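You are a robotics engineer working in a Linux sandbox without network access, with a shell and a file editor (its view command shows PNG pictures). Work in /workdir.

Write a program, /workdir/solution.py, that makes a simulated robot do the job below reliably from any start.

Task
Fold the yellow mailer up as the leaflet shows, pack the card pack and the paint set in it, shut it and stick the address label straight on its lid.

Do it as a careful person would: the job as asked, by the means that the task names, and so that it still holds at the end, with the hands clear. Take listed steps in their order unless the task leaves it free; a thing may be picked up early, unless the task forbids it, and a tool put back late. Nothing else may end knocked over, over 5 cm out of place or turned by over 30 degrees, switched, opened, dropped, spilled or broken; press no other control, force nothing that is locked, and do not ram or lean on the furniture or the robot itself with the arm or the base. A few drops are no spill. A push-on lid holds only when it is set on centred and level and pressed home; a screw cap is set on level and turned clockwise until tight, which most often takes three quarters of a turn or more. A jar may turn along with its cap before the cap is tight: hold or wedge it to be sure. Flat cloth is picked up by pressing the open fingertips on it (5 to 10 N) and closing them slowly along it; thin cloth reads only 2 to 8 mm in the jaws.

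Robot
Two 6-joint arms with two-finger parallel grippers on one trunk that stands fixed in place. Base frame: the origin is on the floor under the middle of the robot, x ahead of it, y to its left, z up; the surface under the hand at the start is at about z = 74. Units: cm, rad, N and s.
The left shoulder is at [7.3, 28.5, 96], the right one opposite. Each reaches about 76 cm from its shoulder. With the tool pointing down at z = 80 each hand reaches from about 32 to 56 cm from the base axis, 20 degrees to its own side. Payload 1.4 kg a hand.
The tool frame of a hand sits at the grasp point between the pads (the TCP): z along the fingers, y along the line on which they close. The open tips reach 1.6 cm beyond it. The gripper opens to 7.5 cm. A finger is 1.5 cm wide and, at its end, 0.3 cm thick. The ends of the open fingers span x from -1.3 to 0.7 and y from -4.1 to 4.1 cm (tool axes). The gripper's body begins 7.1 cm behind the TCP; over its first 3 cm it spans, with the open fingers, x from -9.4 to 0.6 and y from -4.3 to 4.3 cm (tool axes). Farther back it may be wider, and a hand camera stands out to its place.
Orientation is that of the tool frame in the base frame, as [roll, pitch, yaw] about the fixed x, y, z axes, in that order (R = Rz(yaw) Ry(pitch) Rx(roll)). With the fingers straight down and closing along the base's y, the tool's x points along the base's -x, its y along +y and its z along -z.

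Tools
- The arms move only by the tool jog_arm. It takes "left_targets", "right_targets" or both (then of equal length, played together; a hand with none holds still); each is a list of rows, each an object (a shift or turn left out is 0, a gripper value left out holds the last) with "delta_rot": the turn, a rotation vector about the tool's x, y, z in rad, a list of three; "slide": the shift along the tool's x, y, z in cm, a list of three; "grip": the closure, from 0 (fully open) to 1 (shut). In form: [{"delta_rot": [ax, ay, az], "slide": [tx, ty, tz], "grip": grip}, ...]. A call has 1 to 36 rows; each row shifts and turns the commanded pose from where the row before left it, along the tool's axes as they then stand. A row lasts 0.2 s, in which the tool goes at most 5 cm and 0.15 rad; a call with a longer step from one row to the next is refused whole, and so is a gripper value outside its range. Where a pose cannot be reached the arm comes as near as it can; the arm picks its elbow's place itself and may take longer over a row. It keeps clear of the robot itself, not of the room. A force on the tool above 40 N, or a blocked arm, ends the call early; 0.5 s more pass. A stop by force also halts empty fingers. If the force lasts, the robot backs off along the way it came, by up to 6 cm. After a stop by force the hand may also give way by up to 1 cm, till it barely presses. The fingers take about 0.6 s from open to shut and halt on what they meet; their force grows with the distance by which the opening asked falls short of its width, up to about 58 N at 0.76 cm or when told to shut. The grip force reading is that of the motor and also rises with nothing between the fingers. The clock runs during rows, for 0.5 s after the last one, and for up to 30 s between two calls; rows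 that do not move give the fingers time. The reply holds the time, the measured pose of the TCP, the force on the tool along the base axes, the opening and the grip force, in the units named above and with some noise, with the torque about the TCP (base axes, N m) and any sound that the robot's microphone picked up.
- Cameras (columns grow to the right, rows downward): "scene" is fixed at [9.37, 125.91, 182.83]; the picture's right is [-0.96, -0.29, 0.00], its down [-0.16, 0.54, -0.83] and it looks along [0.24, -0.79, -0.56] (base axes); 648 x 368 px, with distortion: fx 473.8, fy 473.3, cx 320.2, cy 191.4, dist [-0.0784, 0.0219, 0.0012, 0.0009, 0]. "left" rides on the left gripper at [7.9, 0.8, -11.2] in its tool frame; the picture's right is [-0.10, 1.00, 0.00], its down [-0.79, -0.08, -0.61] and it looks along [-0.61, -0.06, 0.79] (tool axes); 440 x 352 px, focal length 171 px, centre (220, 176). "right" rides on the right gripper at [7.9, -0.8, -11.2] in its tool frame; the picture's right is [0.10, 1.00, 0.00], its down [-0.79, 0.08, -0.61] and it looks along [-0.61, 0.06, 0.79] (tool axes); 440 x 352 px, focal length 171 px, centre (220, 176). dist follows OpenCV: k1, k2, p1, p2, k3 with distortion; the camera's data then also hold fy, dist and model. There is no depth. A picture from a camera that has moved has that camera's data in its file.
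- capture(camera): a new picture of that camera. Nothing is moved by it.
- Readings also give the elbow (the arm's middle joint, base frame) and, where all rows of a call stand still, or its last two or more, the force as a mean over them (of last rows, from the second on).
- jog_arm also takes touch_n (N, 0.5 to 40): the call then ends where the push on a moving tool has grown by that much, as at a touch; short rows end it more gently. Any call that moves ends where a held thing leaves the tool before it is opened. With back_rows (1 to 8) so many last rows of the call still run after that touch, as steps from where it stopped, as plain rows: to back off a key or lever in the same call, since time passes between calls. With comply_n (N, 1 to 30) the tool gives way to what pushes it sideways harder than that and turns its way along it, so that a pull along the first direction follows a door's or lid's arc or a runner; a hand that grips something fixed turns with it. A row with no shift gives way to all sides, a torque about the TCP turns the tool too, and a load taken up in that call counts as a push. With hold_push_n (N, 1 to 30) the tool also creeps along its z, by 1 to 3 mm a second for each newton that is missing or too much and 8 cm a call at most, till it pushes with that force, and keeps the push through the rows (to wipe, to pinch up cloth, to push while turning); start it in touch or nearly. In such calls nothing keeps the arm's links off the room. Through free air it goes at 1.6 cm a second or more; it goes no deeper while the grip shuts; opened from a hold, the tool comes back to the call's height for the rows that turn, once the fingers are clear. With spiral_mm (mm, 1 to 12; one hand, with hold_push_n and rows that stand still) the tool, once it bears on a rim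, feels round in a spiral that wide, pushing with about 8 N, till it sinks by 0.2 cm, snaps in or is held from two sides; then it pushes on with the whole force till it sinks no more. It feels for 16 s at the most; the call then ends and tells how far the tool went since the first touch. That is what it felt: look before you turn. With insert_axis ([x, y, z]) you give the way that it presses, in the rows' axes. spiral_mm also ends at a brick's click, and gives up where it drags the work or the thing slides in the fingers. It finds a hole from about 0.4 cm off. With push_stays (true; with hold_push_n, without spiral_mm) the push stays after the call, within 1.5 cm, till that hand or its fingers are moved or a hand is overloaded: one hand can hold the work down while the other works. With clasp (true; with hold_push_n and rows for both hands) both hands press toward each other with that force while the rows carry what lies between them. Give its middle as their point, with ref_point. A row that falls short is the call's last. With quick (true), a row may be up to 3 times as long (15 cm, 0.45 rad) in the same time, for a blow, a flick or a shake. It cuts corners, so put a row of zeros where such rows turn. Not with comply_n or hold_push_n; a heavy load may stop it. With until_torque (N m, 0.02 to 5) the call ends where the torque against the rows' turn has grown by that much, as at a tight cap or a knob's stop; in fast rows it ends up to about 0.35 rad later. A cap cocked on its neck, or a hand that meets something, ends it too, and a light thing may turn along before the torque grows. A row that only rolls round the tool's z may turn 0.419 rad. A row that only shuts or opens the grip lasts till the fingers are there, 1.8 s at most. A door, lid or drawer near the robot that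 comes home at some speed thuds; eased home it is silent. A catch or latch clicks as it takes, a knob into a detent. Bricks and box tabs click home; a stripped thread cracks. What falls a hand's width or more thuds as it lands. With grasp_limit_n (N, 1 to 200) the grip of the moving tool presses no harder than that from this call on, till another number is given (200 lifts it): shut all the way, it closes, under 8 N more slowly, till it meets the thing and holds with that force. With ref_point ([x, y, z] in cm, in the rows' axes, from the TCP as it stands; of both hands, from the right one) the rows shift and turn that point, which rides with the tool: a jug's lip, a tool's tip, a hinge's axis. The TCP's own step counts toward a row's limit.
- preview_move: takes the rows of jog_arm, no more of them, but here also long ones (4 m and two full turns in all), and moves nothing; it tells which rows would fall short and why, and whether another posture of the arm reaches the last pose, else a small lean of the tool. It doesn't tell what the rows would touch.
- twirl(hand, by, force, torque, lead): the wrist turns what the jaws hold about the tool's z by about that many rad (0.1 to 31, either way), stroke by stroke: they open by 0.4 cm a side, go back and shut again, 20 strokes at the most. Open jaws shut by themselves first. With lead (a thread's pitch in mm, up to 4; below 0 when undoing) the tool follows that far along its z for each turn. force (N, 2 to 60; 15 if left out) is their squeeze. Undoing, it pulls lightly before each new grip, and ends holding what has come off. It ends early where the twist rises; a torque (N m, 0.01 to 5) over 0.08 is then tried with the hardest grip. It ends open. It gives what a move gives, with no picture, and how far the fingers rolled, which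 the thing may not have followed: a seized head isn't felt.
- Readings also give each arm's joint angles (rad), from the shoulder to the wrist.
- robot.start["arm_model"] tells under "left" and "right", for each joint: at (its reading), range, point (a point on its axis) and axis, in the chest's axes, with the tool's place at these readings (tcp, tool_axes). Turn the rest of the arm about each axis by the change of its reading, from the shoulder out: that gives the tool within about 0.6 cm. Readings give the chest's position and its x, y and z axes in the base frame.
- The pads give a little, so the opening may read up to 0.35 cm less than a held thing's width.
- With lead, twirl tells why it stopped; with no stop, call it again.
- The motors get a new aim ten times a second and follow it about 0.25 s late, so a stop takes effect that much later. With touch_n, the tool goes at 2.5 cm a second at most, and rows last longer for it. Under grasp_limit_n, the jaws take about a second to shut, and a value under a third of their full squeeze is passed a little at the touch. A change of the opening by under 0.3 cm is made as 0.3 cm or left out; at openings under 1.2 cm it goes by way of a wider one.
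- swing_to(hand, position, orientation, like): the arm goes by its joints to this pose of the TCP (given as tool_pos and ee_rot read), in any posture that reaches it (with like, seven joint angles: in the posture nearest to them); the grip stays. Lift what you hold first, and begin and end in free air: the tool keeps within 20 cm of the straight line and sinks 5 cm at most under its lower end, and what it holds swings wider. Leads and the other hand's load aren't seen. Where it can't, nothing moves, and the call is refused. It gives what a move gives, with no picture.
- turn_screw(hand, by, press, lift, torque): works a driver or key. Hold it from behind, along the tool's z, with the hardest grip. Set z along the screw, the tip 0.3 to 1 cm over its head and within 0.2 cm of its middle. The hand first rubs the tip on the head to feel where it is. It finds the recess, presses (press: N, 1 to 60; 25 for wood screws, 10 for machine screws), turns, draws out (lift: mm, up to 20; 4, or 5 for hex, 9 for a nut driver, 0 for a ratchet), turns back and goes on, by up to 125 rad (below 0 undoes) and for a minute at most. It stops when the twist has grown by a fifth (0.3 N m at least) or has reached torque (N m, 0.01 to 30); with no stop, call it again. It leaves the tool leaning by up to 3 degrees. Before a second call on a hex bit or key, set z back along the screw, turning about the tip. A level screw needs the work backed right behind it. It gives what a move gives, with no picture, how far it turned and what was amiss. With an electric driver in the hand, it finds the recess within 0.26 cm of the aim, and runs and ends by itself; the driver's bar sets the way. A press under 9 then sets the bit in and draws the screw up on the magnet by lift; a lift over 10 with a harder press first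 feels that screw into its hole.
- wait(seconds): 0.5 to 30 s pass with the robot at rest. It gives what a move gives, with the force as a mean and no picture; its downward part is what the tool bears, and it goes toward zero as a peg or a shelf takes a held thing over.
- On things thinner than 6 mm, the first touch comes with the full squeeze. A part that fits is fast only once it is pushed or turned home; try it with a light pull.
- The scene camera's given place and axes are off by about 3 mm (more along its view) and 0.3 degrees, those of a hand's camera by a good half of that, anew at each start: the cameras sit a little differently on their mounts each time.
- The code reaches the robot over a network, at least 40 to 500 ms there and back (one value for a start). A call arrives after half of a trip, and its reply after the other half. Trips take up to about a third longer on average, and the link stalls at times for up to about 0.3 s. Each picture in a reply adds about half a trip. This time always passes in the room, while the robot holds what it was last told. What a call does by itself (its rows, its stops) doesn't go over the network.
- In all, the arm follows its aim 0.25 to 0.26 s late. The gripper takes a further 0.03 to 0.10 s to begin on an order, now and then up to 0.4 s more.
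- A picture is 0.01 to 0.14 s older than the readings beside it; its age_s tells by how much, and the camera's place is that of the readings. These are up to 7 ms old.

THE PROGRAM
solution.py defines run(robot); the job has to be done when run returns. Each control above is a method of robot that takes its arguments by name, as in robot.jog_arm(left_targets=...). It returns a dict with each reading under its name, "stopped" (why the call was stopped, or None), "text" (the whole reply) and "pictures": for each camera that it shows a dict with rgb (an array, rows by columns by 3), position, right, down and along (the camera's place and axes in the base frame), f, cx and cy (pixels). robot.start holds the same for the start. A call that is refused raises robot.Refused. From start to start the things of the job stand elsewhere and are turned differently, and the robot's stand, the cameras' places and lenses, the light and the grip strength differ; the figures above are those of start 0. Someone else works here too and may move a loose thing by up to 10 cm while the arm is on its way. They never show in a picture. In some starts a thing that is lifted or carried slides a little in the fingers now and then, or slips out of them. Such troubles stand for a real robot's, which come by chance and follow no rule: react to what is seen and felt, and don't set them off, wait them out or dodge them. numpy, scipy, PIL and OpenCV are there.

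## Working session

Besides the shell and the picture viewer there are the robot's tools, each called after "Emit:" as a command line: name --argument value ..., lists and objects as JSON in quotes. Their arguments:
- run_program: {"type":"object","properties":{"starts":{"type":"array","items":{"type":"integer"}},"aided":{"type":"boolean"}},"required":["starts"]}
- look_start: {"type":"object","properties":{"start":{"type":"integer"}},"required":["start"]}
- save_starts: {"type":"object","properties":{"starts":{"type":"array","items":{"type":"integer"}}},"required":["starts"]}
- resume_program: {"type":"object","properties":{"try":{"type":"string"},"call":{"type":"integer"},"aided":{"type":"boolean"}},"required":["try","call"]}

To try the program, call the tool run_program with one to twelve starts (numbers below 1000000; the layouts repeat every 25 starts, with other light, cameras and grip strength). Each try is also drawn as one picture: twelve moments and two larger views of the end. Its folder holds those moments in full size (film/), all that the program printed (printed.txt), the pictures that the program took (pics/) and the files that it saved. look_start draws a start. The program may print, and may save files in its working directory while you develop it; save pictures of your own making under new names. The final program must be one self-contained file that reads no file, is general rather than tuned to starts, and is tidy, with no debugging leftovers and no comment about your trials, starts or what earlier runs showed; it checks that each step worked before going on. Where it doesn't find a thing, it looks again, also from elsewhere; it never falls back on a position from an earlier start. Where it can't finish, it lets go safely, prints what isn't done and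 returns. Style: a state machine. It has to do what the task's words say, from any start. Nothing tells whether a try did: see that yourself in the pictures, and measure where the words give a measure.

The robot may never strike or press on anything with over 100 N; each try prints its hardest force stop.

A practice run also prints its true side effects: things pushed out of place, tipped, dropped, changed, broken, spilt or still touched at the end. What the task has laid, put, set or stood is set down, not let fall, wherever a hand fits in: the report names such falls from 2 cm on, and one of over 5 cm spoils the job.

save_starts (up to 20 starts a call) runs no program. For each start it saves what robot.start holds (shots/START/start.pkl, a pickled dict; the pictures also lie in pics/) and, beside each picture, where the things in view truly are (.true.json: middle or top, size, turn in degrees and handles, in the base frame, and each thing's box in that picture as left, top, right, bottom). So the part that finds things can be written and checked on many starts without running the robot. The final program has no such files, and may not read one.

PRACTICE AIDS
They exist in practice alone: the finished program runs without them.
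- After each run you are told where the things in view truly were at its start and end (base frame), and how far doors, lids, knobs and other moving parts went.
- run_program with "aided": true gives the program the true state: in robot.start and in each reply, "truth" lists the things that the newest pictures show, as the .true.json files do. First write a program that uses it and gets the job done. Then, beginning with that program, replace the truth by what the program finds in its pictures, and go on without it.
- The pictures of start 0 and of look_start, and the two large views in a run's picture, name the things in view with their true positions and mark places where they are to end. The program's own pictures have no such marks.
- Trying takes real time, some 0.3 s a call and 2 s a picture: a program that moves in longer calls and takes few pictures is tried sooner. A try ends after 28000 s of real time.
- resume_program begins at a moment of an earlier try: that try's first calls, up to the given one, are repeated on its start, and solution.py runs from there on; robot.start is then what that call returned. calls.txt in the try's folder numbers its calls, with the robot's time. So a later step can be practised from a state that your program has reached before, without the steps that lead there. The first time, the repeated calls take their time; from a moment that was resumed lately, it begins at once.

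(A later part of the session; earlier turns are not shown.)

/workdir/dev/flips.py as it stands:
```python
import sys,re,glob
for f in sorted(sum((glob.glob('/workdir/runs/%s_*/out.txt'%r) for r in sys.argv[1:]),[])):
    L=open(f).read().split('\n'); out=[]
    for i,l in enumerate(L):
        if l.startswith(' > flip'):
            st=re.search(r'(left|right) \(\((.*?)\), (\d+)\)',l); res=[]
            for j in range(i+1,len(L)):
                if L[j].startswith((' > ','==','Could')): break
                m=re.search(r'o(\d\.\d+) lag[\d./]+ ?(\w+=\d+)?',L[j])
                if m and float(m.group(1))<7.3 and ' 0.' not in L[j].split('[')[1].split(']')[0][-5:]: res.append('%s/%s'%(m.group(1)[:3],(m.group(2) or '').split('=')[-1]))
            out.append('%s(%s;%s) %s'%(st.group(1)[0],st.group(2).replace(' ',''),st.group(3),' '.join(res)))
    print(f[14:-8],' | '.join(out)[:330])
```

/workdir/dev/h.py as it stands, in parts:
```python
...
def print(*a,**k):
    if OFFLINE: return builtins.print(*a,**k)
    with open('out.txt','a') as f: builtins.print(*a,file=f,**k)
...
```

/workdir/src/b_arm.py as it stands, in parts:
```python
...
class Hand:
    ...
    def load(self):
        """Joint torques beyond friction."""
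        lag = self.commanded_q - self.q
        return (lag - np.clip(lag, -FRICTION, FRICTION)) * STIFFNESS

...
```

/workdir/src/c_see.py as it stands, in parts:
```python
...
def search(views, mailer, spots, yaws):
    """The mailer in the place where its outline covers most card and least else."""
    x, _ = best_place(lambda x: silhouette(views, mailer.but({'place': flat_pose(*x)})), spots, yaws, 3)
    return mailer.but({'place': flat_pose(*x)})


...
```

```bash
cd /workdir; cat src/c_see.py
```

```text
# ---------------------------------------------------------------- pictures

def ramp(value, low, high):
    return np.clip((value - low) / (high - low), 0, 1)


def climb(score, x, steps, rounds):
    """Pattern search for the highest score, halving the steps each round."""
    x, best = np.array(x, float), score(x)
    for step in np.multiply.outer(0.5 ** np.arange(rounds), np.r_[np.diag(steps), -np.diag(steps)]):
        for _ in range(12):
            before = best
            for move in step:
                value = score(x + move)
                if value > best:
                    x, best = x + move, value
            if best == before:
                break
    return x, best


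class View:
    """A picture, its camera's pose, and how far that pose may be off (rad, cm)."""

    def __init__(self, picture, camera, doubt=(0.003, 0.08)):
        self.picture, self.camera, self.doubt = picture, camera, doubt
        self.rgb = cv2.GaussianBlur(picture['rgb'].astype(np.float32), (0, 0), 0.5)
        r, g, b = cv2.split(self.rgb)
        self.yellow = np.maximum(np.minimum(r, g) - b, 0)
        self.card = ramp(self.yellow / (g + 10), 0.36, 0.48)
        dark = (g - r < 0.13 * g + 5) & (b - r < 0.35 * r + 8) & (self.card == 0) & (r + g < np.where(r > 1.15 * g, 130, 220))
        self.dark = cv2.morphologyEx(dark.astype(np.float32), cv2.MORPH_OPEN, np.ones((4, 4)))
        self.clear = self.unblocked = 1 - cv2.dilate(self.dark, np.ones((5, 5)))

    def project(self, points):
        lens = self.picture
        local = apply(inv(self.camera), points)
        xy = local[..., :2] / np.maximum(local[..., 2:], 0.3)
        if 'dist' in lens:
            k1, k2, p1, p2 = lens['dist'][:4]
            r = np.minimum(np.sum(xy * xy, -1, keepdims=True), 2)
            xy = xy * (1 + k1 * r + k2 * r * r + 2 * (xy @ (p2, p1))[..., None]) + r * (p2, p1)
        return xy * (lens['f'], lens.get('fy', lens['f'])) + (lens['cx'] - 0.5, lens['cy'] - 0.5)

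    @staticmethod
    def at(layer, pixels):
        return map_coordinates(layer, [pixels[..., 1], pixels[..., 0]], order=1, prefilter=False)

    def cover(self, shapes):
        """The pixels that convex shapes, each given by its corners, cover."""
        mask = np.zeros(self.card.shape, np.uint8)
        for corners in np.clip(self.project(shapes) * 8, -3e4, 3e4).round().astype(np.int32):
            cv2.fillConvexPoly(mask, cv2.convexHull(corners), 1, shift=3)
        return mask

    def total(self, layer, shapes):
        mask = self.cover(shapes)
        return cv2.mean(layer, mask)[0] * cv2.countNonZero(mask)

    def ignore(self, shapes):
        """Take no notice of the pixels that some shapes cover."""
        hidden = self.cover(shapes)
        self.dark, self.clear = np.maximum(self.dark, hidden), self.clear * (1 - hidden)

    @cached_property
    def card_votes(self):
        return (2 * self.card - 1) * (1 - self.dark)

    @cached_property
    def halves(self):
        """At half size: the card's tone (1 where it lies flat), where there is card, and what is clear."""
        yellow, card, clear = (cv2.resize(layer, None, fx=0.5, fy=0.5, interpolation=cv2.INTER_AREA)
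                               for layer in (self.yellow, self.card, self.clear))
        level = float(np.quantile(np.r_[yellow[card * clear > 0.9], 120], 0.8))
        return np.minimum(yellow / level, 1.15) * np.minimum(2 * card + 0.3, 1), card, clear


# ---------------------------------------------------------------- following the mailer

def edge_marks():
    """Marks along the panels' edges and the base's slots: panel, place, outward normal, crease (or -1)."""
    marks = []
    for index, (name, (parent, _, _, outline)) in enumerate(PANELS.items()):
        for a, b in zip(outline, np.roll(outline, -1, 0)):
            length = np.linalg.norm(b - a)
            normal = np.cross(vec(*(b - a), 0) / length, Z)
            for t in np.arange(0.35, length - 0.3, 0.5):
                x, y = a + (b - a) * t / length
                beyond = beside_panels((vec(x, y, 0) + 0.03 * normal)[None, None])[:, 0] < 0
                other = NAMES[beyond.argmax()] if beyond.any() else None
                crease = -1 if other is None else index if other == parent else NAMES.index(other)
                notch, tab = y < -11 and abs(x) < 1.3, abs(x) > 21.9 and 1.9 < abs(y) < 4.4
                if not notch and not tab:
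                    marks.append((index, (x, y, CARD / 2), normal, crease, beyond.argmax()))
    for s, t, edge, y in product((1, -1), (1, -1), (1, -1), (2.4, 2.9, 3.4, 3.9)):
        marks.append((0, (8.65 * s - 0.21 * edge, t * y, CARD / 2), edge * X, -1, 0))
    return map(np.array, zip(*marks))


def lineage(name):
    return [] if name is None else [name] + lineage(PANELS[name][0])


OWNER, MARK, OUTWARD, ON_CREASE, NEIGHBOUR = edge_marks()
ON_SLOT = (OWNER == 0) & (ON_CREASE < 0) & (np.abs(MARK[:, 1]) < 5)
CARRIES = np.array([[name in lineage(other) for other in NAMES] for name in NAMES])
CORNERS = np.array([np.resize(np.c_[outline, np.full(len(outline), CARD / 2)], (10, 3)) for *_, outline in PANELS.values()])
Edges = namedtuple('Edges', 'points pixels normals length alone')


def sight_lines(frames, eye, points):
    """For each panel and point: whether the line of sight meets the panel, and how far behind it the point is."""
    eye, local = in_frames(frames, eye[None]), in_frames(frames, points)
    above, below = eye[..., 2] - CARD / 2, local[..., 2] - CARD / 2
    share = above / np.where(np.abs(above - below) < 1e-6, 1e-6, above - below)
    return (share > 0) & (beside_panels(eye + (local - eye) * share[..., None]) < 0.1), -below * np.sign(above)


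def edges_in(view, mailers, marks):
    """How marks appear to a camera, for several states of the mailer.

    A hidden mark has no length; one that is `alone` has no card next to it in the picture."""
    frames, eye = np.array([mailer.frames for mailer in mailers]), view.camera[:3, 3]
    bends = np.array([[mailer.angles[name] for name in NAMES] + [90] for mailer in mailers])
    R, origin = frames[..., :3, :3][:, OWNER[marks]], frames[..., :3, 3][:, OWNER[marks]]
    points, outward = (np.einsum('hnij,nj->hni', R, v[marks]) for v in (MARK, OUTWARD))
    face = np.sign(np.sum((eye - origin) * R[..., 2], -1, keepdims=True) - CARD / 2)
    points, run = points + origin + face * R[..., 2] * CARD / 2, face * np.cross(R[..., 2], outward)
    pixels = view.project(points)
    along = view.project(points + 0.5 * run) - pixels
    length = np.linalg.norm(along, axis=-1) + 1e-6
    met, behind = sight_lines(frames, eye, points)
    shown = (apply(inv(view.camera), points)[..., 2] > 2) & ~np.any(met & (behind > 0.2), 1)
    shown &= np.abs(bends[:, ON_CREASE[marks]]) > 35
    sight = (eye - points) / np.linalg.norm(eye - points, axis=-1, keepdims=True)
    creased = frames[..., :3, 2][:, np.where(ON_CREASE < 0, OWNER, NEIGHBOUR)[marks]]
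    shown = shown * ramp(np.minimum(*(np.abs(np.sum(sight * normal, -1)) for normal in (R[..., 2], creased))), 0.08, 0.3)
    shown = shown * np.where(face[..., 0] * R[..., 2, 2] < -0.2, 0.5, 1)
    aside = np.cross(run, sight)
    alone = ~sight_lines(frames, eye, points + 0.5 * aside / np.linalg.norm(aside, axis=-1, keepdims=True))[0].any(1)
    return Edges(points, pixels, along[..., ::-1] * (-1, 1) / length[..., None], np.minimum(length, 6) * shown,
                 alone | ON_SLOT[marks])


def contrast(view, edges, offsets, reach):
    """Step in yellow across edges at offsets (px), its level, whether card lies as it should, and no robot."""
    def layer(values, by):
        return view.at(values, edges.pixels[..., None, :] + (offsets + by)[:, None] * edges.normals[..., None, :])

    inner, outer, within, beyond = (layer(view.yellow, -reach), layer(view.yellow, reach),
                                    layer(view.card, -2), layer(view.card, 2))
    card = np.where(edges.alone[..., None], within * (1 - 0.9 * beyond),
                    np.maximum(within, beyond) * (1 + np.minimum(within, beyond)) / 2)
    return np.abs(inner - outer), np.maximum(inner, outer) + 15, card, layer(view.clear, 0)


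def support(views, mailers, marks):
    """How well pictures bear out the marks, and how well they could, for several states of the mailer."""
    found = possible = 0
    for view in views:
        edges = edges_in(view, mailers, marks)
        step, level, card, clear = (a[..., 0] for a in contrast(view, edges, np.zeros(1), 2))
        votes = card * (1.3 * ramp(step / level, 0.05, 0.25) + 0.7) - 1
        found, possible = found + np.sum(votes * clear * edges.length, 1), possible + np.sum(clear * edges.length, 1)
    return found, possible


def footprint(view, outlines):
    """The pixels, at half size, of a convex solid whose outlines are given in the camera's frame."""
    lens, mask = view.picture, np.zeros(view.halves[0].shape, np.uint8)
    along = np.roll(outlines, -1, 1) - outlines
    crossings = outlines + along * np.clip((0.5 - outlines[..., 2:]) / (along[..., 2:] + 1e-9), 0, 1)
    points = np.r_[outlines, crossings].reshape(-1, 3)
    points = points[points[:, 2] > 0.49]
    if len(points):
        pixels = (points[:, :2] / points[:, 2:] * lens['f'] + (lens['cx'], lens['cy'])) / 2 - 0.5
        cv2.fillConvexPoly(mask, cv2.convexHull((pixels * 8).round().astype(np.int32)), 1, shift=3)
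    return mask > 0


def paint(view, frames, which, canvas=None):
    """Add panels to a canvas of nearness and tone: upright faces are darker, and cut edges darker still."""
    lens, shape = view.picture, view.halves[0].shape
    down, right = ((2 * np.arange(n, dtype=np.float32) + 1 - lens[c]) / lens['f'] for n, c in zip(shape, ('cy', 'cx')))
    nearness, tone = canvas = np.zeros((2, *shape), np.float32) if canvas is None else canvas.copy()
    for index in np.flatnonzero(which):
        M = inv(view.camera) @ frames[index]
        corners, normal = apply(M, CORNERS[index]), M[:3, 2] * -np.sign(M[:3, 2] @ M[:3, 3] + CARD / 2)
        faces = np.array([corners + normal * CARD / 2, corners - normal * CARD / 2])
        a, b, c = (normal / (normal @ corners[0])).tolist()
        far, near = (1 / np.maximum((corners[:, 2].max(), corners[:, 2].min()), 0.5)).tolist()
        plane = np.clip(a * right + (b * down[:, None] + c), far, near)
        shown = footprint(view, faces) & (plane > nearness)
        nearness[shown] = plane[shown]
        tone[shown] = np.where(footprint(view, faces[:1])[shown], 0.72 + view.camera[:3, :3] @ normal @ (-0.1, 0, 0.26), 0.4)
    return canvas


def mismatch(view, tone):
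    """The steps that are left in a picture when a painting is taken from it; soft shadows count for little."""
    def steps(layer):
        return cv2.norm(layer[1:], layer[:-1], cv2.NORM_L1) + cv2.norm(layer[:, 1:], layer[:, :-1], cv2.NORM_L1)

    seen, card, clear = view.halves
    rest = (seen - tone) * clear
    coarse, fine = (cv2.GaussianBlur(layer, (0, 0), 0.7) for layer in (rest, rest * card * (tone > 0)))
    return 0.17 * steps(cv2.pyrDown(coarse)) + 0.11 * steps(fine)


def scan(views, mailer, name, expected, former, spread):
    """A flap's likeliest angle and its doubt. It is near the expected angle, or else on the way from its former one."""
    low = max(min(expected, former) - 3.5 * spread, -60 if kind(name) == 'front ear' else -14)
    high = min(max(expected, former) + 3.5 * spread, 172)
    angles = expected + 4 * np.arange(min((low - expected) // 4, 0), max((high - expected) // 4, 0) + 1)
    mailers, moving = [mailer.but({name: angle}) for angle in angles], CARRIES[NAMES.index(name)]
    lowest = np.array([apply(other.frames, CORNERS)[moving, :, 2].min() for other in mailers])
    costs = np.zeros(len(angles))
    for view in views:
        still = paint(view, mailer.frames, ~moving)
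        mismatches = [mismatch(view, paint(view, other.frames, moving, still)[1]) for other in mailers]
        far = np.linalg.norm(apply(mailer.flap(name), 3 * Y) - view.camera[:3, 3])
        costs += min(far / 20, 2) * (mismatches - 0.05 * support([view], mailers, moving[OWNER])[0])
    costs += 15 * np.maximum(min(TABLE - 0.1, lowest.max()) - lowest, 0)
    prior = (1 + ((angles - expected) / spread) ** 2 / 3) ** -2 + 0.012 * ((angles - former) * (angles - expected) <= 0)
    odds = prior * np.exp(-4 * np.arcsinh((costs - costs.min()) / 4))
    best = np.average(angles, weights=odds * (np.abs(angles - angles[odds.argmax()]) < 5))
    return best, np.sqrt(np.average((angles - best) ** 2, weights=odds))


def match(view, mailer, reach):
    """Marks that find an edge within reach (px): panels, points, misses (px), their gradients and weights."""
    edges = Edges(*(a[0] for a in edges_in(view, [mailer], slice(None))))
    offsets = np.arange(-reach, reach + 0.1, 0.5)
    step, level, card, clear = contrast(view, edges, offsets, 1)
    rows = np.arange(len(step))
    best = np.clip(np.argmax(step / level.max(1)[:, None] * card * clear * (1 - 0.5 * (offsets / reach) ** 2), 1), 1, len(offsets) - 2)
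    a, b, c = (step[rows, best + k] for k in (-1, 0, 1))
    misses = offsets[best] + np.clip((c - a) / (4 * np.maximum(2 * b - a - c, 1e-3)), -0.5, 0.5)
    slopes = np.stack([np.sum((view.project(edges.points + 0.1 * axis) - edges.pixels) * edges.normals, 1) * 10
                       for axis in (X, Y, Z)], 1)
    noise = np.hypot(0.5, np.where(ON_CREASE < 0, 0.06, 0.15) * np.linalg.norm(slopes, axis=1))
    weights = ramp(b / level[rows, best], 0.06, 0.3) * (card * clear)[rows, best] * edges.length / 16 / noise ** 2
    weights /= 1 + (misses / np.maximum(2 * noise, reach / 3)) ** 2
    used = weights > 0
    return OWNER[used], edges.points[used], misses[used], slopes[used], weights[used]


def snap(views, mailer, spreads, slide, reaches):
    """Fit the mailer, and the cameras within their doubt, to the edges. Also gives the fit's information matrix."""
    prior = np.r_[0.1 * slide, slide, slide, np.radians(spreads), np.repeat([view.doubt for view in views], 3)]
    total, first = np.zeros(len(prior)), 3 + len(NAMES)
    for reach in reaches:
        flaps = mailer.frames @ CREASES
        normal, pull = np.diag(prior ** -2.0), -total / prior ** 2
        for i, view in enumerate(views):
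            owners, points, misses, slopes, weights = match(view, mailer, reach)
            R, eye = view.camera[:3, :3], view.camera[:3, 3]
            J = np.zeros((len(points), len(prior)))
            J[:, :3] = np.c_[np.cross(points - mailer.place[:3, 3], slopes)[:, 2], slopes[:, :2]]
            J[:, 3:first] = CARRIES.T[owners] * np.sum(
                np.cross(points[:, None] - flaps[:, :3, 3], slopes[:, None]) * flaps[:, :3, 0], -1)
            J[:, first + 6 * i:][:, :6] = -np.c_[np.cross(points - eye, slopes) @ R, slopes @ R]
            normal, pull = normal + J.T * weights @ J, pull + J.T @ (weights * misses)
        x = np.linalg.solve(normal, pull)
        total += x
        place = flat_pose(*mailer.place[:2, 3] + x[1:3], yaw_of(mailer.place) + np.degrees(x[0]))
        mailer = Mailer(place, {name: mailer.angles[name] + np.degrees(d) for name, d in zip(NAMES, x[3:])})
        for view, change in zip(views, x[first:].reshape(-1, 6)):
            view.camera = view.camera @ twist(change)
    return mailer, normal


def silhouette(views, mailer):
    shapes = apply(mailer.frames, CORNERS)
    return sum(view.total(view.card_votes, shapes) for view in views)


def best_place(score, spots, yaws, step):
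    """The highest scoring (x, y, yaw), sought from the best of some spots for each of some yaws."""
    starts = [max(((*spot, yaw) for spot in spots), key=score) for yaw in yaws]
    tops = sorted((climb(score, x, (step, step, 8), 2) for x in starts), key=lambda found: found[1])[-3:]
    return max((climb(score, x, (step / 4, step / 4, 2), 3) for x, _ in tops), key=lambda found: found[1])


def search(views, mailer, spots, yaws):
    """The mailer in the place where its outline covers most card and least else."""
    x, _ = best_place(lambda x: silhouette(views, mailer.but({'place': flat_pose(*x)})), spots, yaws, 3)
    return mailer.but({'place': flat_pose(*x)})


def agreement(views, mailer):
    """How well pictures bear out the mailer's edges; about 0.4 when it is right."""
    found, possible = support(views, [mailer], slice(None))
    return found[0] / (possible[0] + 60)


def locate(views, mailer, spreads, reaches):
    """The mailer in the place that its edges show; its flaps may be off by their spreads, but stay as they are."""
    return mailer.but({'place': snap(views, mailer, np.minimum(spreads, 8), 1.0, reaches)[0].place})


def track(views, mailer, former, spreads):
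    """The mailer as pictures show it, and the doubt left in each flap's angle, from a guess and its former state."""
    cameras, guesses, doubts = [view.camera for view in views], [], np.zeros(len(NAMES))

    def misplaced(x):
        return mailer.but({'place': mailer.place @ flat_pose(*x, 0)})

    shift = climb(lambda x: silhouette(views, misplaced(x)) - 30 * x @ (x * (1, 1, 0.1)), np.zeros(3), (1, 1, 3), 3)[0]
    for guess in [mailer] + [misplaced(shift)] * int(np.abs(shift * (1, 1, 0.3)).max() > 0.4):
        for view, camera in zip(views, cameras):
            view.camera = camera
        guess = locate(views, guess, spreads, (12, 8, 5, 4))
        guesses.append((agreement(views, guess), guess, [view.camera for view in views]))
    _, guess, fitted = max(guesses, key=lambda found: found[0])
    for _ in range(3):
        for view, camera in zip(views, fitted):
            view.camera = camera
        before = guess
        for index, name in enumerate(NAMES):
            if spreads[index] > 3:
                angle, doubts[index] = scan(views, guess, name, mailer.angles[name], former.angles[name], spreads[index])
                guess = guess.but({name: angle})
        if max(abs(guess.angles[name] - before.angles[name]) for name in NAMES) < 7:
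            break
        for view, camera in zip(views, cameras):
            view.camera = camera
        guess = locate(views, guess, np.minimum(spreads, 4), (10, 7, 5, 4))
        fitted = [view.camera for view in views]
    return guess, doubts


def find_camera(view, mailer, rough):
    """Correct a camera's pose by the mailer as it is known. Gives the information matrix of that pose."""
    start, view.doubt = view.camera, (0.1, 3)

    def score(x):
        view.camera = start @ twist(np.r_[x, 0, 0, 0])
        return view.total(view.card_votes, apply(mailer.frames, CORNERS))

    if rough:
        score(climb(score, np.zeros(3), (0.04, 0.04, 0.04), 3)[0])
    return snap([view], mailer, np.full(len(NAMES), 0.01), 0.001, (16, 12, 8, 5, 3, 3, 3)[0 if rough else 2:])[1][-6:, -6:]


# ---------------------------------------------------------------- calibrating the arms

# A hand's joints, and its camera's mount, pose in the mailer's frame and that pose's weights.
Sighting = namedtuple('Sighting', 'side q mount camera weights')
ERROR_SPREADS = np.r_[[0.05] * 6, [0.003] * 3, [0.15] * 3, [0.01] * 3, [0.4] * 3, 0.001, 0.001, 0.001, 0.003, 0.004, 0.003]


def camera_pose(side, q, errors, mount, load=0.0):
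    return true_pose(side, q, errors, load) @ twist(errors[6:12]) @ mount


def sighting(side, q, mount, view, mailer, rough):
    """What a view of the flat mailer tells about a camera, or None if it does not fit."""
    information = find_camera(view, mailer, rough)
    found, possible = support([view], [mailer], slice(None))
    if found[0] < max(0.15 * possible[0], 60):
        return None
    spread = np.linalg.inv(information) + np.diag(np.repeat((0.002, 0.03), 3) ** 2)
    return Sighting(side, q, mount, inv(mailer.place) @ view.camera, np.linalg.cholesky(np.linalg.inv(spread)).T)


def fit_errors(sightings, place, errors):
    """The mailer's place and both arms' errors that explain the sightings, and how badly each of them fits."""
    spreads = np.tile(ERROR_SPREADS, 2)

    def unpack(x):
        return flat_pose(*x[:3]), dict(zip((1, -1), USUAL_ERRORS + (x[3:] * spreads).reshape(2, -1)))

    def misses(x):
        place, errors = unpack(x)
        gaps = np.array([inv(place @ s.camera) @ camera_pose(s.side, s.q, errors[s.side], s.mount) for s in sightings])
        gaps = np.c_[rotvec(gaps[:, :3, :3]), gaps[:, :3, 3]]
        return np.r_[np.einsum('nij,nj->ni', [s.weights for s in sightings], gaps).ravel(), x[3:]]

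    x = np.r_[place[:2, 3], yaw_of(place), np.ravel([errors[side] - USUAL_ERRORS for side in (1, -1)]) / spreads]
    fit = least_squares(misses, x, loss='soft_l1', f_scale=2, max_nfev=12)
    return *unpack(fit.x), np.sqrt(np.mean(fit.fun[:-len(spreads)].reshape(-1, 6) ** 2, 1))
```

```bash
cd /workdir; cat dev/hj.py; cat dev/mk; cat dev/ed.py; cat dev/ag2.py
```

```text
import time
TRUE_NAME={'card pack':'card pack','paint set':'paint set','label':'address label'}
def true_thing(T,n): t=T[TRUE_NAME[n]]; return flat_pose(*t['centre'][:2],t['yaw'],t['centre'][2]-SIZES[n][2]/2)
def pl(M): return '%.1f %.1f %.0f'%(M[0,3],M[1,3],yaw_of(M))
def dpl(A,B): D=inv(A)@B; return '%.2f %.2f %.1f°'%(D[0,3],D[1,3],yaw_of(D))
CAP=1400; ORACLE=False; RESUME={}; STOP_AT=None
_look=Looker.interpret; _track=track; _fit=Looker.fit_arms; _notice=Looker.notice; _survey=Looker.survey
def _tr(views,mailer,former,spreads):
    cams=[v.camera for v in views]; r=_track(views,mailer,former,spreads); TRACKS.append((cams,mailer.place,dict(mailer.angles),spreads,(agreement(views,r[0]),r[1],dict(former.angles)))); return r
TRACKS=[]
def _lk(self,*beliefs):
    sp=self.robot; TRACKS.clear(); n0=sp.n-len(self.views)-(len(self.views)-2); t0=time.process_time()
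    try: _look(self,*beliefs)
    except Trouble:
        if not ORACLE: raise
    finally:
        if TRACKS:
            fresh=[n for n,k in sp.stamp.items() if k>n0]; sp.fresh={n:sp.truth[n] for n in fresh}
            T=sp.mailer(); T=T.but({'place':self.G@T.place}); m=self.mailer; cams,P0,A0,spreads,r=TRACKS[0]; known=[TN[n[14:]] for n in fresh if n[14:] in TN]
            pickle.dump(dict(pics=[v.picture for v in self.views],cams=cams,dark=[v.dark>0 for v in self.views],clear=[v.clear>0 for v in self.views],prior=(P0,A0),spreads=spreads,true=(T.place,T.angles),known=known,tilt=sp.truth['yellow mailer']['tilt'],got=(m.place,m.angles),former=r[2],things=self.things,doubts=[v.doubt for v in self.views]),open('look_%04d.pkl'%sp.n,'wb'))
            bad=' '.join('%s %.0f>%.0f(%.0f)'%(short(n),A0[n],m.angles[n],T.angles[n]) for n in known if abs(m.angles[n]-T.angles[n])>6 and n not in self.locked)+''.join(' ?%s%.0f'%(short(n),d) for n,d in zip(NAMES,self.doubts) if d>=9)
            print(' LOOK #%d %.0fs cpu%.1f fit %s off %s | %s | ERR %s'%(sp.n,sp.time,time.process_time()-t0,' '.join('%.2f'%t[-1][0] for t in TRACKS),dpl(T.place,m.place),show_angles({n:T.angles[n] for n in NAMES if n in known and n not in self.locked}),bad),'TILT %d'%sp.truth['yellow mailer']['tilt'] if sp.truth['yellow mailer']['tilt']>1 else '')
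    if ORACLE: self.mailer=self.seen=Mailer(T.place,{**A0,**{n:T.angles[n] for n in known}}); self.doubts*=0
def _ft(self,shots,passes):
    sp=self.robot; t0=time.process_time()
    pickle.dump(dict(shots=[(s.hand.side,s.q,s.hand.mount,s.picture) for s in shots],errors={s:h.errors for s,h in self.hands.items()},place=self.mailer.place,true=sp.mailer().place,truth=sp.truth),open('cal_%04d.pkl'%sp.n,'wb'))
    r=_fit(self,shots,passes); T=sp.mailer().place; self.G=self.mailer.place@inv(T)
    print(' FIT #%d %.0fs cpu%.0f share %.2f true %s gauge %s'%(sp.n,sp.time,time.process_time()-t0,r,pl(T),dpl(T,self.mailer.place))); return r
def _nt(self,name,expected=None):
    M,ok=_notice(self,name,expected); sp=self.robot
    if TRUE_NAME[name] in sp.truth:
        T=self.G@true_thing(sp.truth,name)
        pickle.dump(dict(pics=[v.picture for v in self.views[-3:]],cams=[v.camera for v in self.views[-3:]],name=name,true=T,mailer=(self.mailer.place,self.mailer.angles),expected=expected),open('thing_%04d_%s.pkl'%(sp.n,name[0]),'wb'))
        print(' NOTICE #%d'%sp.n,name,ok,'true',pl(T),'z%.1f'%T[2,3],'off',None if M is None else dpl(T,M)+' dz%.1f'%(M[2,3]-T[2,3]),'in box frame',dpl(self.G@sp.mailer().place,T))
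    return M,ok
def _sv(self): _survey(self); print(' SURVEY edge',self.table_edge,'far',inv(self.obstacles['leaflet'][0])[0,3]-11)
if not OFFLINE: Looker.interpret=_lk; Looker.fit_arms=_ft; Looker.notice=_nt; Looker.survey=_sv; track=_tr
class Stop(Exception): pass
def _wrap(name,st):
    (action,*args),nxt,back=st
    def act(job,*a):
        if name==STOP_AT or not OFFLINE and job.robot.time>CAP: raise Stop
        if name not in getattr(job,'passed',()) or name.startswith('make'): checkpoint(job,name)
        action(job,*a); flush_efforts(); job.passed=getattr(job,'passed',set())|{name}
    return (act,*args),nxt,back
STATES={n:_wrap(n,s) for n,s in STATES.items()}
_effort=Rehearsal.effort; EFFORTS=[]
def _ef(self,phase):
    IMAGINING.append(1); P=self.mailer.place
    try: e=_effort(self,phase)
    finally: IMAGINING.pop()
    EFFORTS.append('%.0f %.0f %.0f: %s'%(P[0,3],P[1,3],yaw_of(P),'%.1f'%e if e<999 else 'x%d'%(len(phase)-e//1000))); return e
Rehearsal.effort=_ef
_pm=Job.place_mailer; _slide=Folder.slide_path
def flush_efforts():
    if EFFORTS and not QUIET: print(' EFFORTS',' | '.join(EFFORTS))
    EFFORTS.clear()
def _sp(self,goal):
    flush_efforts(); r=_slide(self,goal)
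    if not QUIET: print(' SLIDE',pl(self.mailer.place),'>',pl(goal),len(r))
    return r
Folder.slide_path=_sp
def prepare(job): pass
def run(robot):
    if START in RESUME and robot.start.get('time',1)>0: job,state=restore(robot,*RESUME[START])
    else: job,state=Job(Spy(robot)),next(iter(STATES)); job.G=np.eye(4)
    prepare(job)
    try: undone=work(job,state)
    except Stop: undone='stopped'
    except Exception:
        import traceback; undone='CRASH'; print(traceback.format_exc())
    print('END',undone,'t=%.0f'%job.robot.time); builtins.print('END',undone)

_choose=Folder.choose
QUIET=False; IMAGINING=[]
_imagine=Folder.imagine
def _im(self,*a):
    IMAGINING.append(1)
    try: return _imagine(self,*a)
    finally: IMAGINING.pop()
Folder.imagine=_im
def eases(self,w,touching,partner):
    P=np.array([k[0] for k in w.keys]); o=self.other(w.hand); p=o.balls(None if o.busy else o.parking) if partner is None else partner
    return np.minimum(w.hand.room(P),self.clearance(w.hand,P,np.array([k[1] for k in w.keys]),np.array([k[2].frames for k in w.keys]),touching,p)),p
def _ch(self,ways,touching,what,partner=None):
    if QUIET or IMAGINING: return _choose(self,ways,touching,what,partner)
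    try: w=_choose(self,ways,touching,what,partner)
    except Trouble:
        w=max(ways,key=lambda w:eases(self,w,touching,partner)[0].min()); e,p=eases(self,w,touching,partner); j=int(np.argmin(e)); print('  best',e.round(1),w.hand.name,desc(w.settings),why(self,w.hand,*w.keys[j],touching,p)); raise
    e,p=eases(self,w,touching,partner); j=int(np.argmin(e))
    print(' >',what,w.hand.name,desc(w.settings),'cost %.1f'%w.cost,'k%d'%j,why(self,w.hand,*w.keys[j],touching,p)); return w
def why(self,hand,M,o,m,touching,partner):
    q,mg=inverse(hand.side,M); q=q-hand.errors[:6]; r=np.minimum(q-LIMITS[:,0],LIMITS[:,1]-q); out=[(20*(r.min()-.06),'j%d'%(r.argmin()+1)),(2*mg-1.2,'reach')]
    C=arm_balls(hand.side,M,o); F=FINGERS
    for n,ob in self.obstacles.items():
        g=outside(ob,C)-RADII
        if n in touching: g[:F]=99
        out.append((g.min(),'%s/%s'%(n,ball(g.argmin()))))
    g=panel_gaps(m.frames,C)-RADII; g[np.array([n in touching for n in NAMES])|('table' in touching)&(m.frames[:,2,2]>.995),:F]=99; a,b=np.unravel_index(g.argmin(),g.shape); out.append((g.min(),'%s/%s'%(short(NAMES[a]),ball(b))))
    out.append((own_gap(C),'own'))
    if partner is not None: out.append(((cdist(C,partner.reshape(-1,3))-RADII[:,None]-np.resize(RADII,partner.size//3)).min()-1,'other'))
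    return ' '.join('%s:%.1f'%(n,v) for v,n in sorted(out)[:2])
def ball(i):
    F=2*len(FINGER)
    return 'finger%d'%(i%len(FINGER)) if i<F else 'body' if i<F+10 else 'cam' if i<F+14 else 'link%d'%(i-F-14)
def desc(s):
    if isinstance(s,np.ndarray) and s.shape==(4,4) and abs(s[2,2])>.5: return 'xy %.1f %.1f yaw %.0f tilt %.0f'%(s[0,3],s[1,3],yaw_of(s),np.degrees(np.arccos(abs(s[2,2]))))
    if isinstance(s,np.ndarray) and s.shape==(4,4): return 'at %.1f %.1f slant %.0f f%d'%(s[0,3],s[1,3],np.degrees(np.arctan2(-s[0,2],-s[1,2])),np.sign(np.cross(Z,s[:3,2])@s[:3,0]))
    if isinstance(s,np.ndarray) and s.shape==(3,3): return 'yaw %.0f tilt %.0f'%(yaw_of(s),np.degrees(np.arccos(abs(s[2,2]))))
    if isinstance(s,np.ndarray) and s.shape==(3,): return '%.1f/%.1f'%tuple(s[:2])
    if isinstance(s,float): return '%.3g'%s
    if isinstance(s,dict): return ' '.join('%s=%.0f'%(short(n),v) for n,v in s.items() if n!='place')
    if isinstance(s,(tuple,list)): return '('+', '.join(desc(x) for x in s)+')'
    return str(s)
Folder.choose=_ch
_route=Arms.route
def _rt(self,hand,goal,opening):
    try: return _route(self,hand,goal,opening)
    except Trouble:
        o=max(opening,hand.target.opening); p=self.other(hand).balls(); qs=[inverse(hand.side,M)[0] for M in (hand.target.pose,goal)]
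        print('  NOWAY',hand.name,qs[0],qs[1],hand.target.pose[:3,3],goal[:3,3],'cargo',len(hand.cargo),'|',' | '.join(why(self,hand,chain(hand.side,qs[0]*(1-t)+qs[1]*t)[0],o,self.mailer,[],p) for t in (0,.1,.3,.5,.7,.9,1)),show_angles(self.mailer.angles)); globals()['DBG']=deepcopy({**vars(self),'robot':None,'views':[]}),hand.side,goal,opening; raise
Arms.route=_rt
#!/bin/bash
# mk [extra files]: aided build; mk final: the plain program
cd /workdir
if [ "$1" = final ]; then cat src/[a-g]_*.py > solution.py; else cat src/[a-g]_*.py dev/h.py dev/hj.py "$@" > solution.py; fi
python3 -c "import ast;ast.parse(open('solution.py').read())"
def sub(f,*pairs):
    f='/workdir/'+f; s=open(f).read()
    for a,b in pairs:
        assert s.count(a)==1,(f,a,s.count(a)); s=s.replace(a,b)
    open(f,'w').write(s)
def cut(f,a,b,new=''):
    f='/workdir/'+f; s=open(f).read(); i=s.index(a); j=s.index(b,i) if b else len(s); open(f,'w').write(s[:i]+new+s[j:])
import pickle,numpy as np
rows=pickle.load(open('/tmp/ag.pkl','rb'))
out=[]
for n,(s,a),tilt,r in rows:
    S=r.sum(0); fit=S[0]/(S[1]+60); prec=(S[3]+50)/(S[2]+50); spill=S[4]/(S[5]+50)
    pv=((r[:,3]+100)/(r[:,2]+100)).min()
    far=r[r[:,6]>7].sum(0); ff=far[0]/(far[1]+60)
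    out.append((n,s,a,tilt,fit,ff,prec,pv,spill,r[:,6].min()))
bad=[o for o in out if o[1]>1.5 or o[2]>.12 or o[3]>4]
good=[o for o in out if o not in bad]
G=np.array([o[4:] for o in good]); print(len(good),'quantiles fit farfit prec minprec spill near'); print(np.quantile(G,[0,.002,.01,.05,.5,.95,.99,1],axis=0).round(2))
print('bad')
for o in bad: print('%s d%.1f a%.2f t%.0f fit %.2f far %.2f prec %.2f min %.2f spill %.2f near %.0f'%o)
print('good w/ low prec')
for o in sorted(good,key=lambda o:o[6])[:14]: print('%s d%.1f a%.2f t%.0f fit %.2f far %.2f prec %.2f min %.2f spill %.2f near %.0f'%o)
print('good w/ low farfit')
for o in sorted(good,key=lambda o:o[5])[:10]: print('%s d%.1f a%.2f t%.0f fit %.2f far %.2f prec %.2f min %.2f spill %.2f near %.0f'%o)
```

```bash
cd /workdir/dev; ls -la /tmp/ag.pkl; cat > ag3.py <<'E'
import pickle,numpy as np
rows=pickle.load(open('/tmp/ag.pkl','rb'))
out=[]
for n,(s,a),tilt,r in rows:
    S=r.sum(0); fit=S[0]/(S[1]+60); prec=(S[3]+50)/(S[2]+50); spill=S[4]/(S[5]+50)
    out.append((n,s,a,tilt,fit,prec-spill))
bad=[o for o in out if o[1]>.8 or o[2]>.08 or o[3]>4]
good=[o for o in out if o not in bad]
G=np.array([o[4:] for o in good]); print(len(good)); print(np.quantile(G,[0,.002,.01,.05,.2,.5,.95,1],axis=0).round(2).T)
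L=G[G[:,0]<.15]; print(len(L),np.quantile(L[:,1],[0,.05,.2,.5,.9]).round(2))
for o in bad: print('%s d%.1f a%.2f t%.0f fit %.2f ov %.2f'%o)
E
python3 ag3.py | head -40; cat dall; cat dry.py | head -80
```

```text
-rw-r--r-- 1 agent agent 475361 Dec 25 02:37 /tmp/ag.pkl
2159
[[-0.63 -0.57 -0.38 -0.03  0.18  0.36  0.59  0.7 ]
 [ 0.64  0.72  0.79  0.86  0.91  0.94  0.97  0.99]]
377 [0.64 0.82 0.9  0.93 0.95]
075_start76/look_0626 d23.2 a0.80 t12 fit -0.82 ov -0.04
075_start76/look_0628 d23.2 a0.80 t12 fit -0.82 ov -0.05
075_start76/look_0630 d23.3 a0.80 t12 fit -0.83 ov -0.04
075_start76/look_0632 d23.3 a0.80 t11 fit -0.83 ov -0.04
075_start76/look_0634 d23.3 a0.80 t11 fit -0.83 ov -0.04
075_start76/look_0636 d23.3 a0.80 t11 fit -0.83 ov -0.04
075_start77/look_0649 d1.1 a0.02 t0 fit -0.27 ov 0.75
075_start78/look_0692 d21.1 a1.13 t19 fit -0.81 ov -0.06
075_start78/look_0694 d21.2 a1.13 t19 fit -0.81 ov -0.06
075_start78/look_0696 d21.2 a1.13 t19 fit -0.81 ov -0.06
075_start78/look_0698 d21.2 a1.13 t19 fit -0.81 ov -0.06
075_start78/look_0700 d21.2 a1.13 t19 fit -0.81 ov -0.05
075_start78/look_0702 d21.2 a1.13 t19 fit -0.81 ov -0.06
075_start86/look_0739 d0.8 a0.01 t0 fit -0.44 ov 0.89
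075_start86/look_0851 d3.7 a0.21 t0 fit -0.57 ov 0.26
075_start86/look_0889 d2.2 a0.20 t0 fit -0.19 ov 0.64
076_start80/look_0604 d0.9 a0.01 t0 fit 0.05 ov 0.91
076_start84/look_0740 d0.9 a0.01 t0 fit -0.14 ov 0.83
076_start85/look_0743 d1.4 a0.03 t0 fit -0.34 ov 0.76
076_start87/look_0661 d0.8 a0.03 t0 fit 0.18 ov 0.90
076_start89/look_0792 d0.9 a0.01 t0 fit -0.02 ov 0.94
076_start89/look_0797 d1.1 a0.05 t0 fit -0.43 ov 0.73
076_start90/look_0486 d29.9 a0.65 t28 fit -0.66 ov -0.05
076_start90/look_0488 d29.9 a0.65 t28 fit -0.66 ov -0.05
076_start90/look_0490 d29.9 a0.65 t28 fit -0.66 ov -0.06
076_start90/look_0492 d29.9 a0.65 t28 fit -0.66 ov -0.06
076_start90/look_0494 d29.9 a0.65 t27 fit -0.65 ov -0.07
076_start91/look_0662 d1.0 a0.03 t0 fit -0.07 ov 0.80
076_start93/look_0589 d0.8 a0.00 t0 fit 0.13 ov 0.92
076_start93/look_0594 d1.4 a0.05 t0 fit -0.34 ov 0.71
#!/bin/bash
cd /workdir/dev
A=${1:-"0 2 4 6 8 10 12 14 16 18 20 22 24"}; B=${2:-"1 3 5 7 9 11 13 15 17 19 21 23"}
(timeout 570 python3 dry.py $A > d1.txt 2>&1 &  timeout 570 python3 dry.py $B > d2.txt 2>&1; wait)
cat d1.txt d2.txt | uniq | awk '/^start/{printf "%s ", $2; next} /^Could/{printf "[%s] ", substr($0,11,50); next} {print}' | sed -E "s/ fr Ri Li Rbe Lbe/*/g; s/\.0//g; s/drags//; s/undone None//; s/'//g" | cut -c1-200 | head -30
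"dry run of the state machine on a layout, without pictures: dry.py [-v] starts..."
from off import *
import time,traceback
g=load('dev/h.py','dev/hj.py'); globals().update({k:v for k,v in g.items() if not k.startswith('__') and k!='print'})
V='-v' in sys.argv; g['VERBOSE']=False; g['QUIET']=not V
FAR=json.load(open('/workdir/dev/table.json'))
class Dry(Job):
    def look(s,thorough=False): s.seen=s.mailer
    def confirm(s,name): pass
    def expect(s,c,m): Job.expect(s,c or 'give way' in m,m)
    def notice(s,name,expected=None): return expected,True
    def seek(s,name,expected=None): s.note(name,expected if expected is not None else true_thing(s.T,name))
    def grip(s,hand,name,hold): Job.grip(s,hand,name,hold)
    def seat(s,hand,side):
        s.move(hand,Target(s.over_wall(side,1.6,3.4),1.6))
    def pick(s,name,way): s.robot.robot.thing=SIZES[name][1]; Job.pick(s,name,way)
    def hand_over(s,hand,M=None): s.robot.robot.thing=None; Job.hand_over(s,hand,M)
    def drag(s,path):
        Job.drag(s,path); s.drags.append(pl(s.mailer.place)+''.join(' '+short(n) for n in HANDLES if s.angle(n)>10))
def one(st):
    T=truth(st); job=Dry(Spy(Fake(g,st))); job.drags=[]; job.T=T; t=T['yellow mailer']; job.mailer=Mailer(flat_pose(*t['centre'][:2],t['yaw']))
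    for n in SIZES: job.things[n]=true_thing(T,n)
    g['free_table']=lambda v:FAR[str(st)]; job.survey(); job.park_both(); t0=time.time(); marks=[]
    def ck(job,tag):
        marks.append((tag,time.time()-t0,job.robot.time))
        if V: print('==',tag,'cpu %.0f t %.0f'%marks[-1][1:],pl(job.mailer.place),show_angles(job.mailer.angles))
    g['checkpoint']=ck; print('start',st,pl(job.mailer.place),FAR[str(st)])
    try: undone=work(job,'make room to crease')
    except Exception: print(traceback.format_exc()[-300:]); sys.exit()
    print('  drags',job.drags,'| undone',undone,'cpu %.0f sim %.0f'%(time.time()-t0,job.robot.time),flush=True)
if __name__=='__main__':
  for a in sys.argv[1:]:
    if a!='-v': one(int(a))
```

```bash
cd /workdir; python3 dev/flips.py 076 | tail -30 | cut -c1-220; grep -h "Could not" runs/076_*/out.txt | sed -E 's/[0-9]+/N/g' | cut -c1-120 | sort | uniq -c | sort -rn | head -30
```

```text
076_start80 r(-4.5,-12,-1;42) 5.4/46 | r(0,12,1;48) 5.0/52 | r(-1,-12,-1;48) 5.0/54 | r(2,12,1;48) 5.7/53 | r(-2,-12,-1;48) 
076_start84 r(-4.5,0,-1;48) 4.4/10 5.6/63 | l(1,25,1;48)  | l(0,-25,-1;48) 4.9/52 | r(-2,-12,-1;36) 5.8/41 5.5/52 | l(-2,-12,-1;48) 6.1/53
076_start85 l(4.5,12,1;42) 5.6/45 | r(0,12,1;48) 5.0/53 | r(1,-25,-1;48) 4.7/52 | r(0,-12,-1;48) 4.8/70 | r(2,12,1;48) 5.7/53 | r(-2,0,-1;48) 4.4/ 4.2/76 4.5/61 4.1/62 | r(-2,-12,-1;48) 5.4/70
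076_start87 r(4.5,0,1;48) 4.4/10 5.5/63 | l(-1,25,1;48)  | l(1,-25,-1;48) 5.0/53 | l(0,12,1;48) 5.4/52 | l(-2,0,-1;48) 4.2/4 5.5/64
076_start88 l(4.5,0,1;48) 5.7/51 | r(0,12,1;48) 5.0/55 | r(0,-12,-1;48) 5.0/53 | r(2,12,1;48) 5.7/52 | r(-2,0,-1;48) 4.4/7 4.2/3 5.7/60
076_start89 r(-7,0,-1;36) 5.7/40 | r(1,12,1;48) 5.0/51 | r(0,-25,-1;48)  | r(2,12,1;48) 5.7/52 | r(-2,-12,-1;48) 5.7/51
076_start90 r(-2,0,1;48) 6.1/54 | r(-4.5,-12,-1;42) 5.6/47 | l(0,25,1;48)  | l(1,-25,-1;48) 5.0/52 | l(-2,-12,-1;48) 5.7/52
076_start91 r(-4.5,-12,-1;42) 5.5/47 | r(1,12,1;48) 5.0/52 | r(1,-25,-1;48)  | r(2,12,1;48) 5.7/53 | r(-2,-25,-1;48) 
076_start92 l(4.5,0,1;36) 5.7/41 5.4/50 | l(-1,25,1;48)  | l(-1,-12,-1;48) 4.9/53 | l(2,12,1;48) 5.7/52 | l(-2,-12,-1;48) 5.4/53
076_start93 r(0,0,-1;48) 5.5/51 | r(-7,0,1;48) 4.6/20 | r(0,12,1;48) 4.9/53 | r(1,-12,-1;48) 4.9/53 | r(0,12,1;48) 5.4/53
076_start94 r(2,0,1;48) 5.7/53 | r(-4.5,-12,-1;48) 5.5/52 | l(-1,25,1;48)  | l(1,-25,-1;48) 4.9/53 | l(2,-12,-1;48) 4.3/56 4.3/46 4.3/ 4.3/48 | l(-2,0,-1;48) 5.8/52
076_start95 r(-4.5,-12,-1;48) 5.5/52 | r(-1,25,1;48) 5.0/53 | r(0,-25,-1;48)  | r(2,0,1;48) 4.5/3 5.7/58 | r(-2,-25,-1;48) 
     18 Could not fold the left wing: the mailer does not look as it should.
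      9 Could not fold the right wing: the mailer does not look as it should.
      5 Could not make room to fold the first side: the mailer does not look as it should.
      4 Could not roll the second side wall over: the mailer does not look as it should.
      2 Could not stick the label on: stopped in row N (left hand): the held thing left the tool; the commanded pose is now the 
      2 Could not roll the first side wall over: the tabs do not click.
      2 Could not crease the left inner wall: a flap does not come off the table.
      1 Could not pack the paint set: the paint set is not where it was.
      1 Could not make room to crease: stopped in row N (right hand): the force on the tool passed its limit at N N (the reading
      1 Could not fold the second ears in: the mailer does not look as it should.
      1 Could not crease the left back ear: the flap is not between the fingers.
```

```bash
cd /workdir; for b in 073 074 075 076; do python3 dev/flips.py $b; done 2>/dev/null | python3 -c "
import sys,re,collections
C=collections.defaultdict(list)
for l in sys.stdin:
    for p in l.split('|'):
        m=re.search(r'[lr]\((-?[\d.]+),(-?\d+),(-?1);(\d+)\)(.*)',p)
        if m:
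            n=len(re.findall(r'[\d.]+/',m[5])); big=abs(float(m[1]))>1.5
            if n: C[(abs(int(m[2])),big)].append(n)
for k in sorted(C): print(k,len(C[k]),collections.Counter(C[k]))
"
```

```text
(0, False) 4 Counter({2: 3, 1: 1})
(0, True) 27 Counter({1: 12, 2: 11, 3: 3, 4: 1})
(12, False) 21 Counter({1: 21})
(12, True) 37 Counter({1: 28, 3: 6, 4: 2, 2: 1})
(25, False) 14 Counter({1: 13, 2: 1})
(25, True) 1 Counter({1: 1})
```

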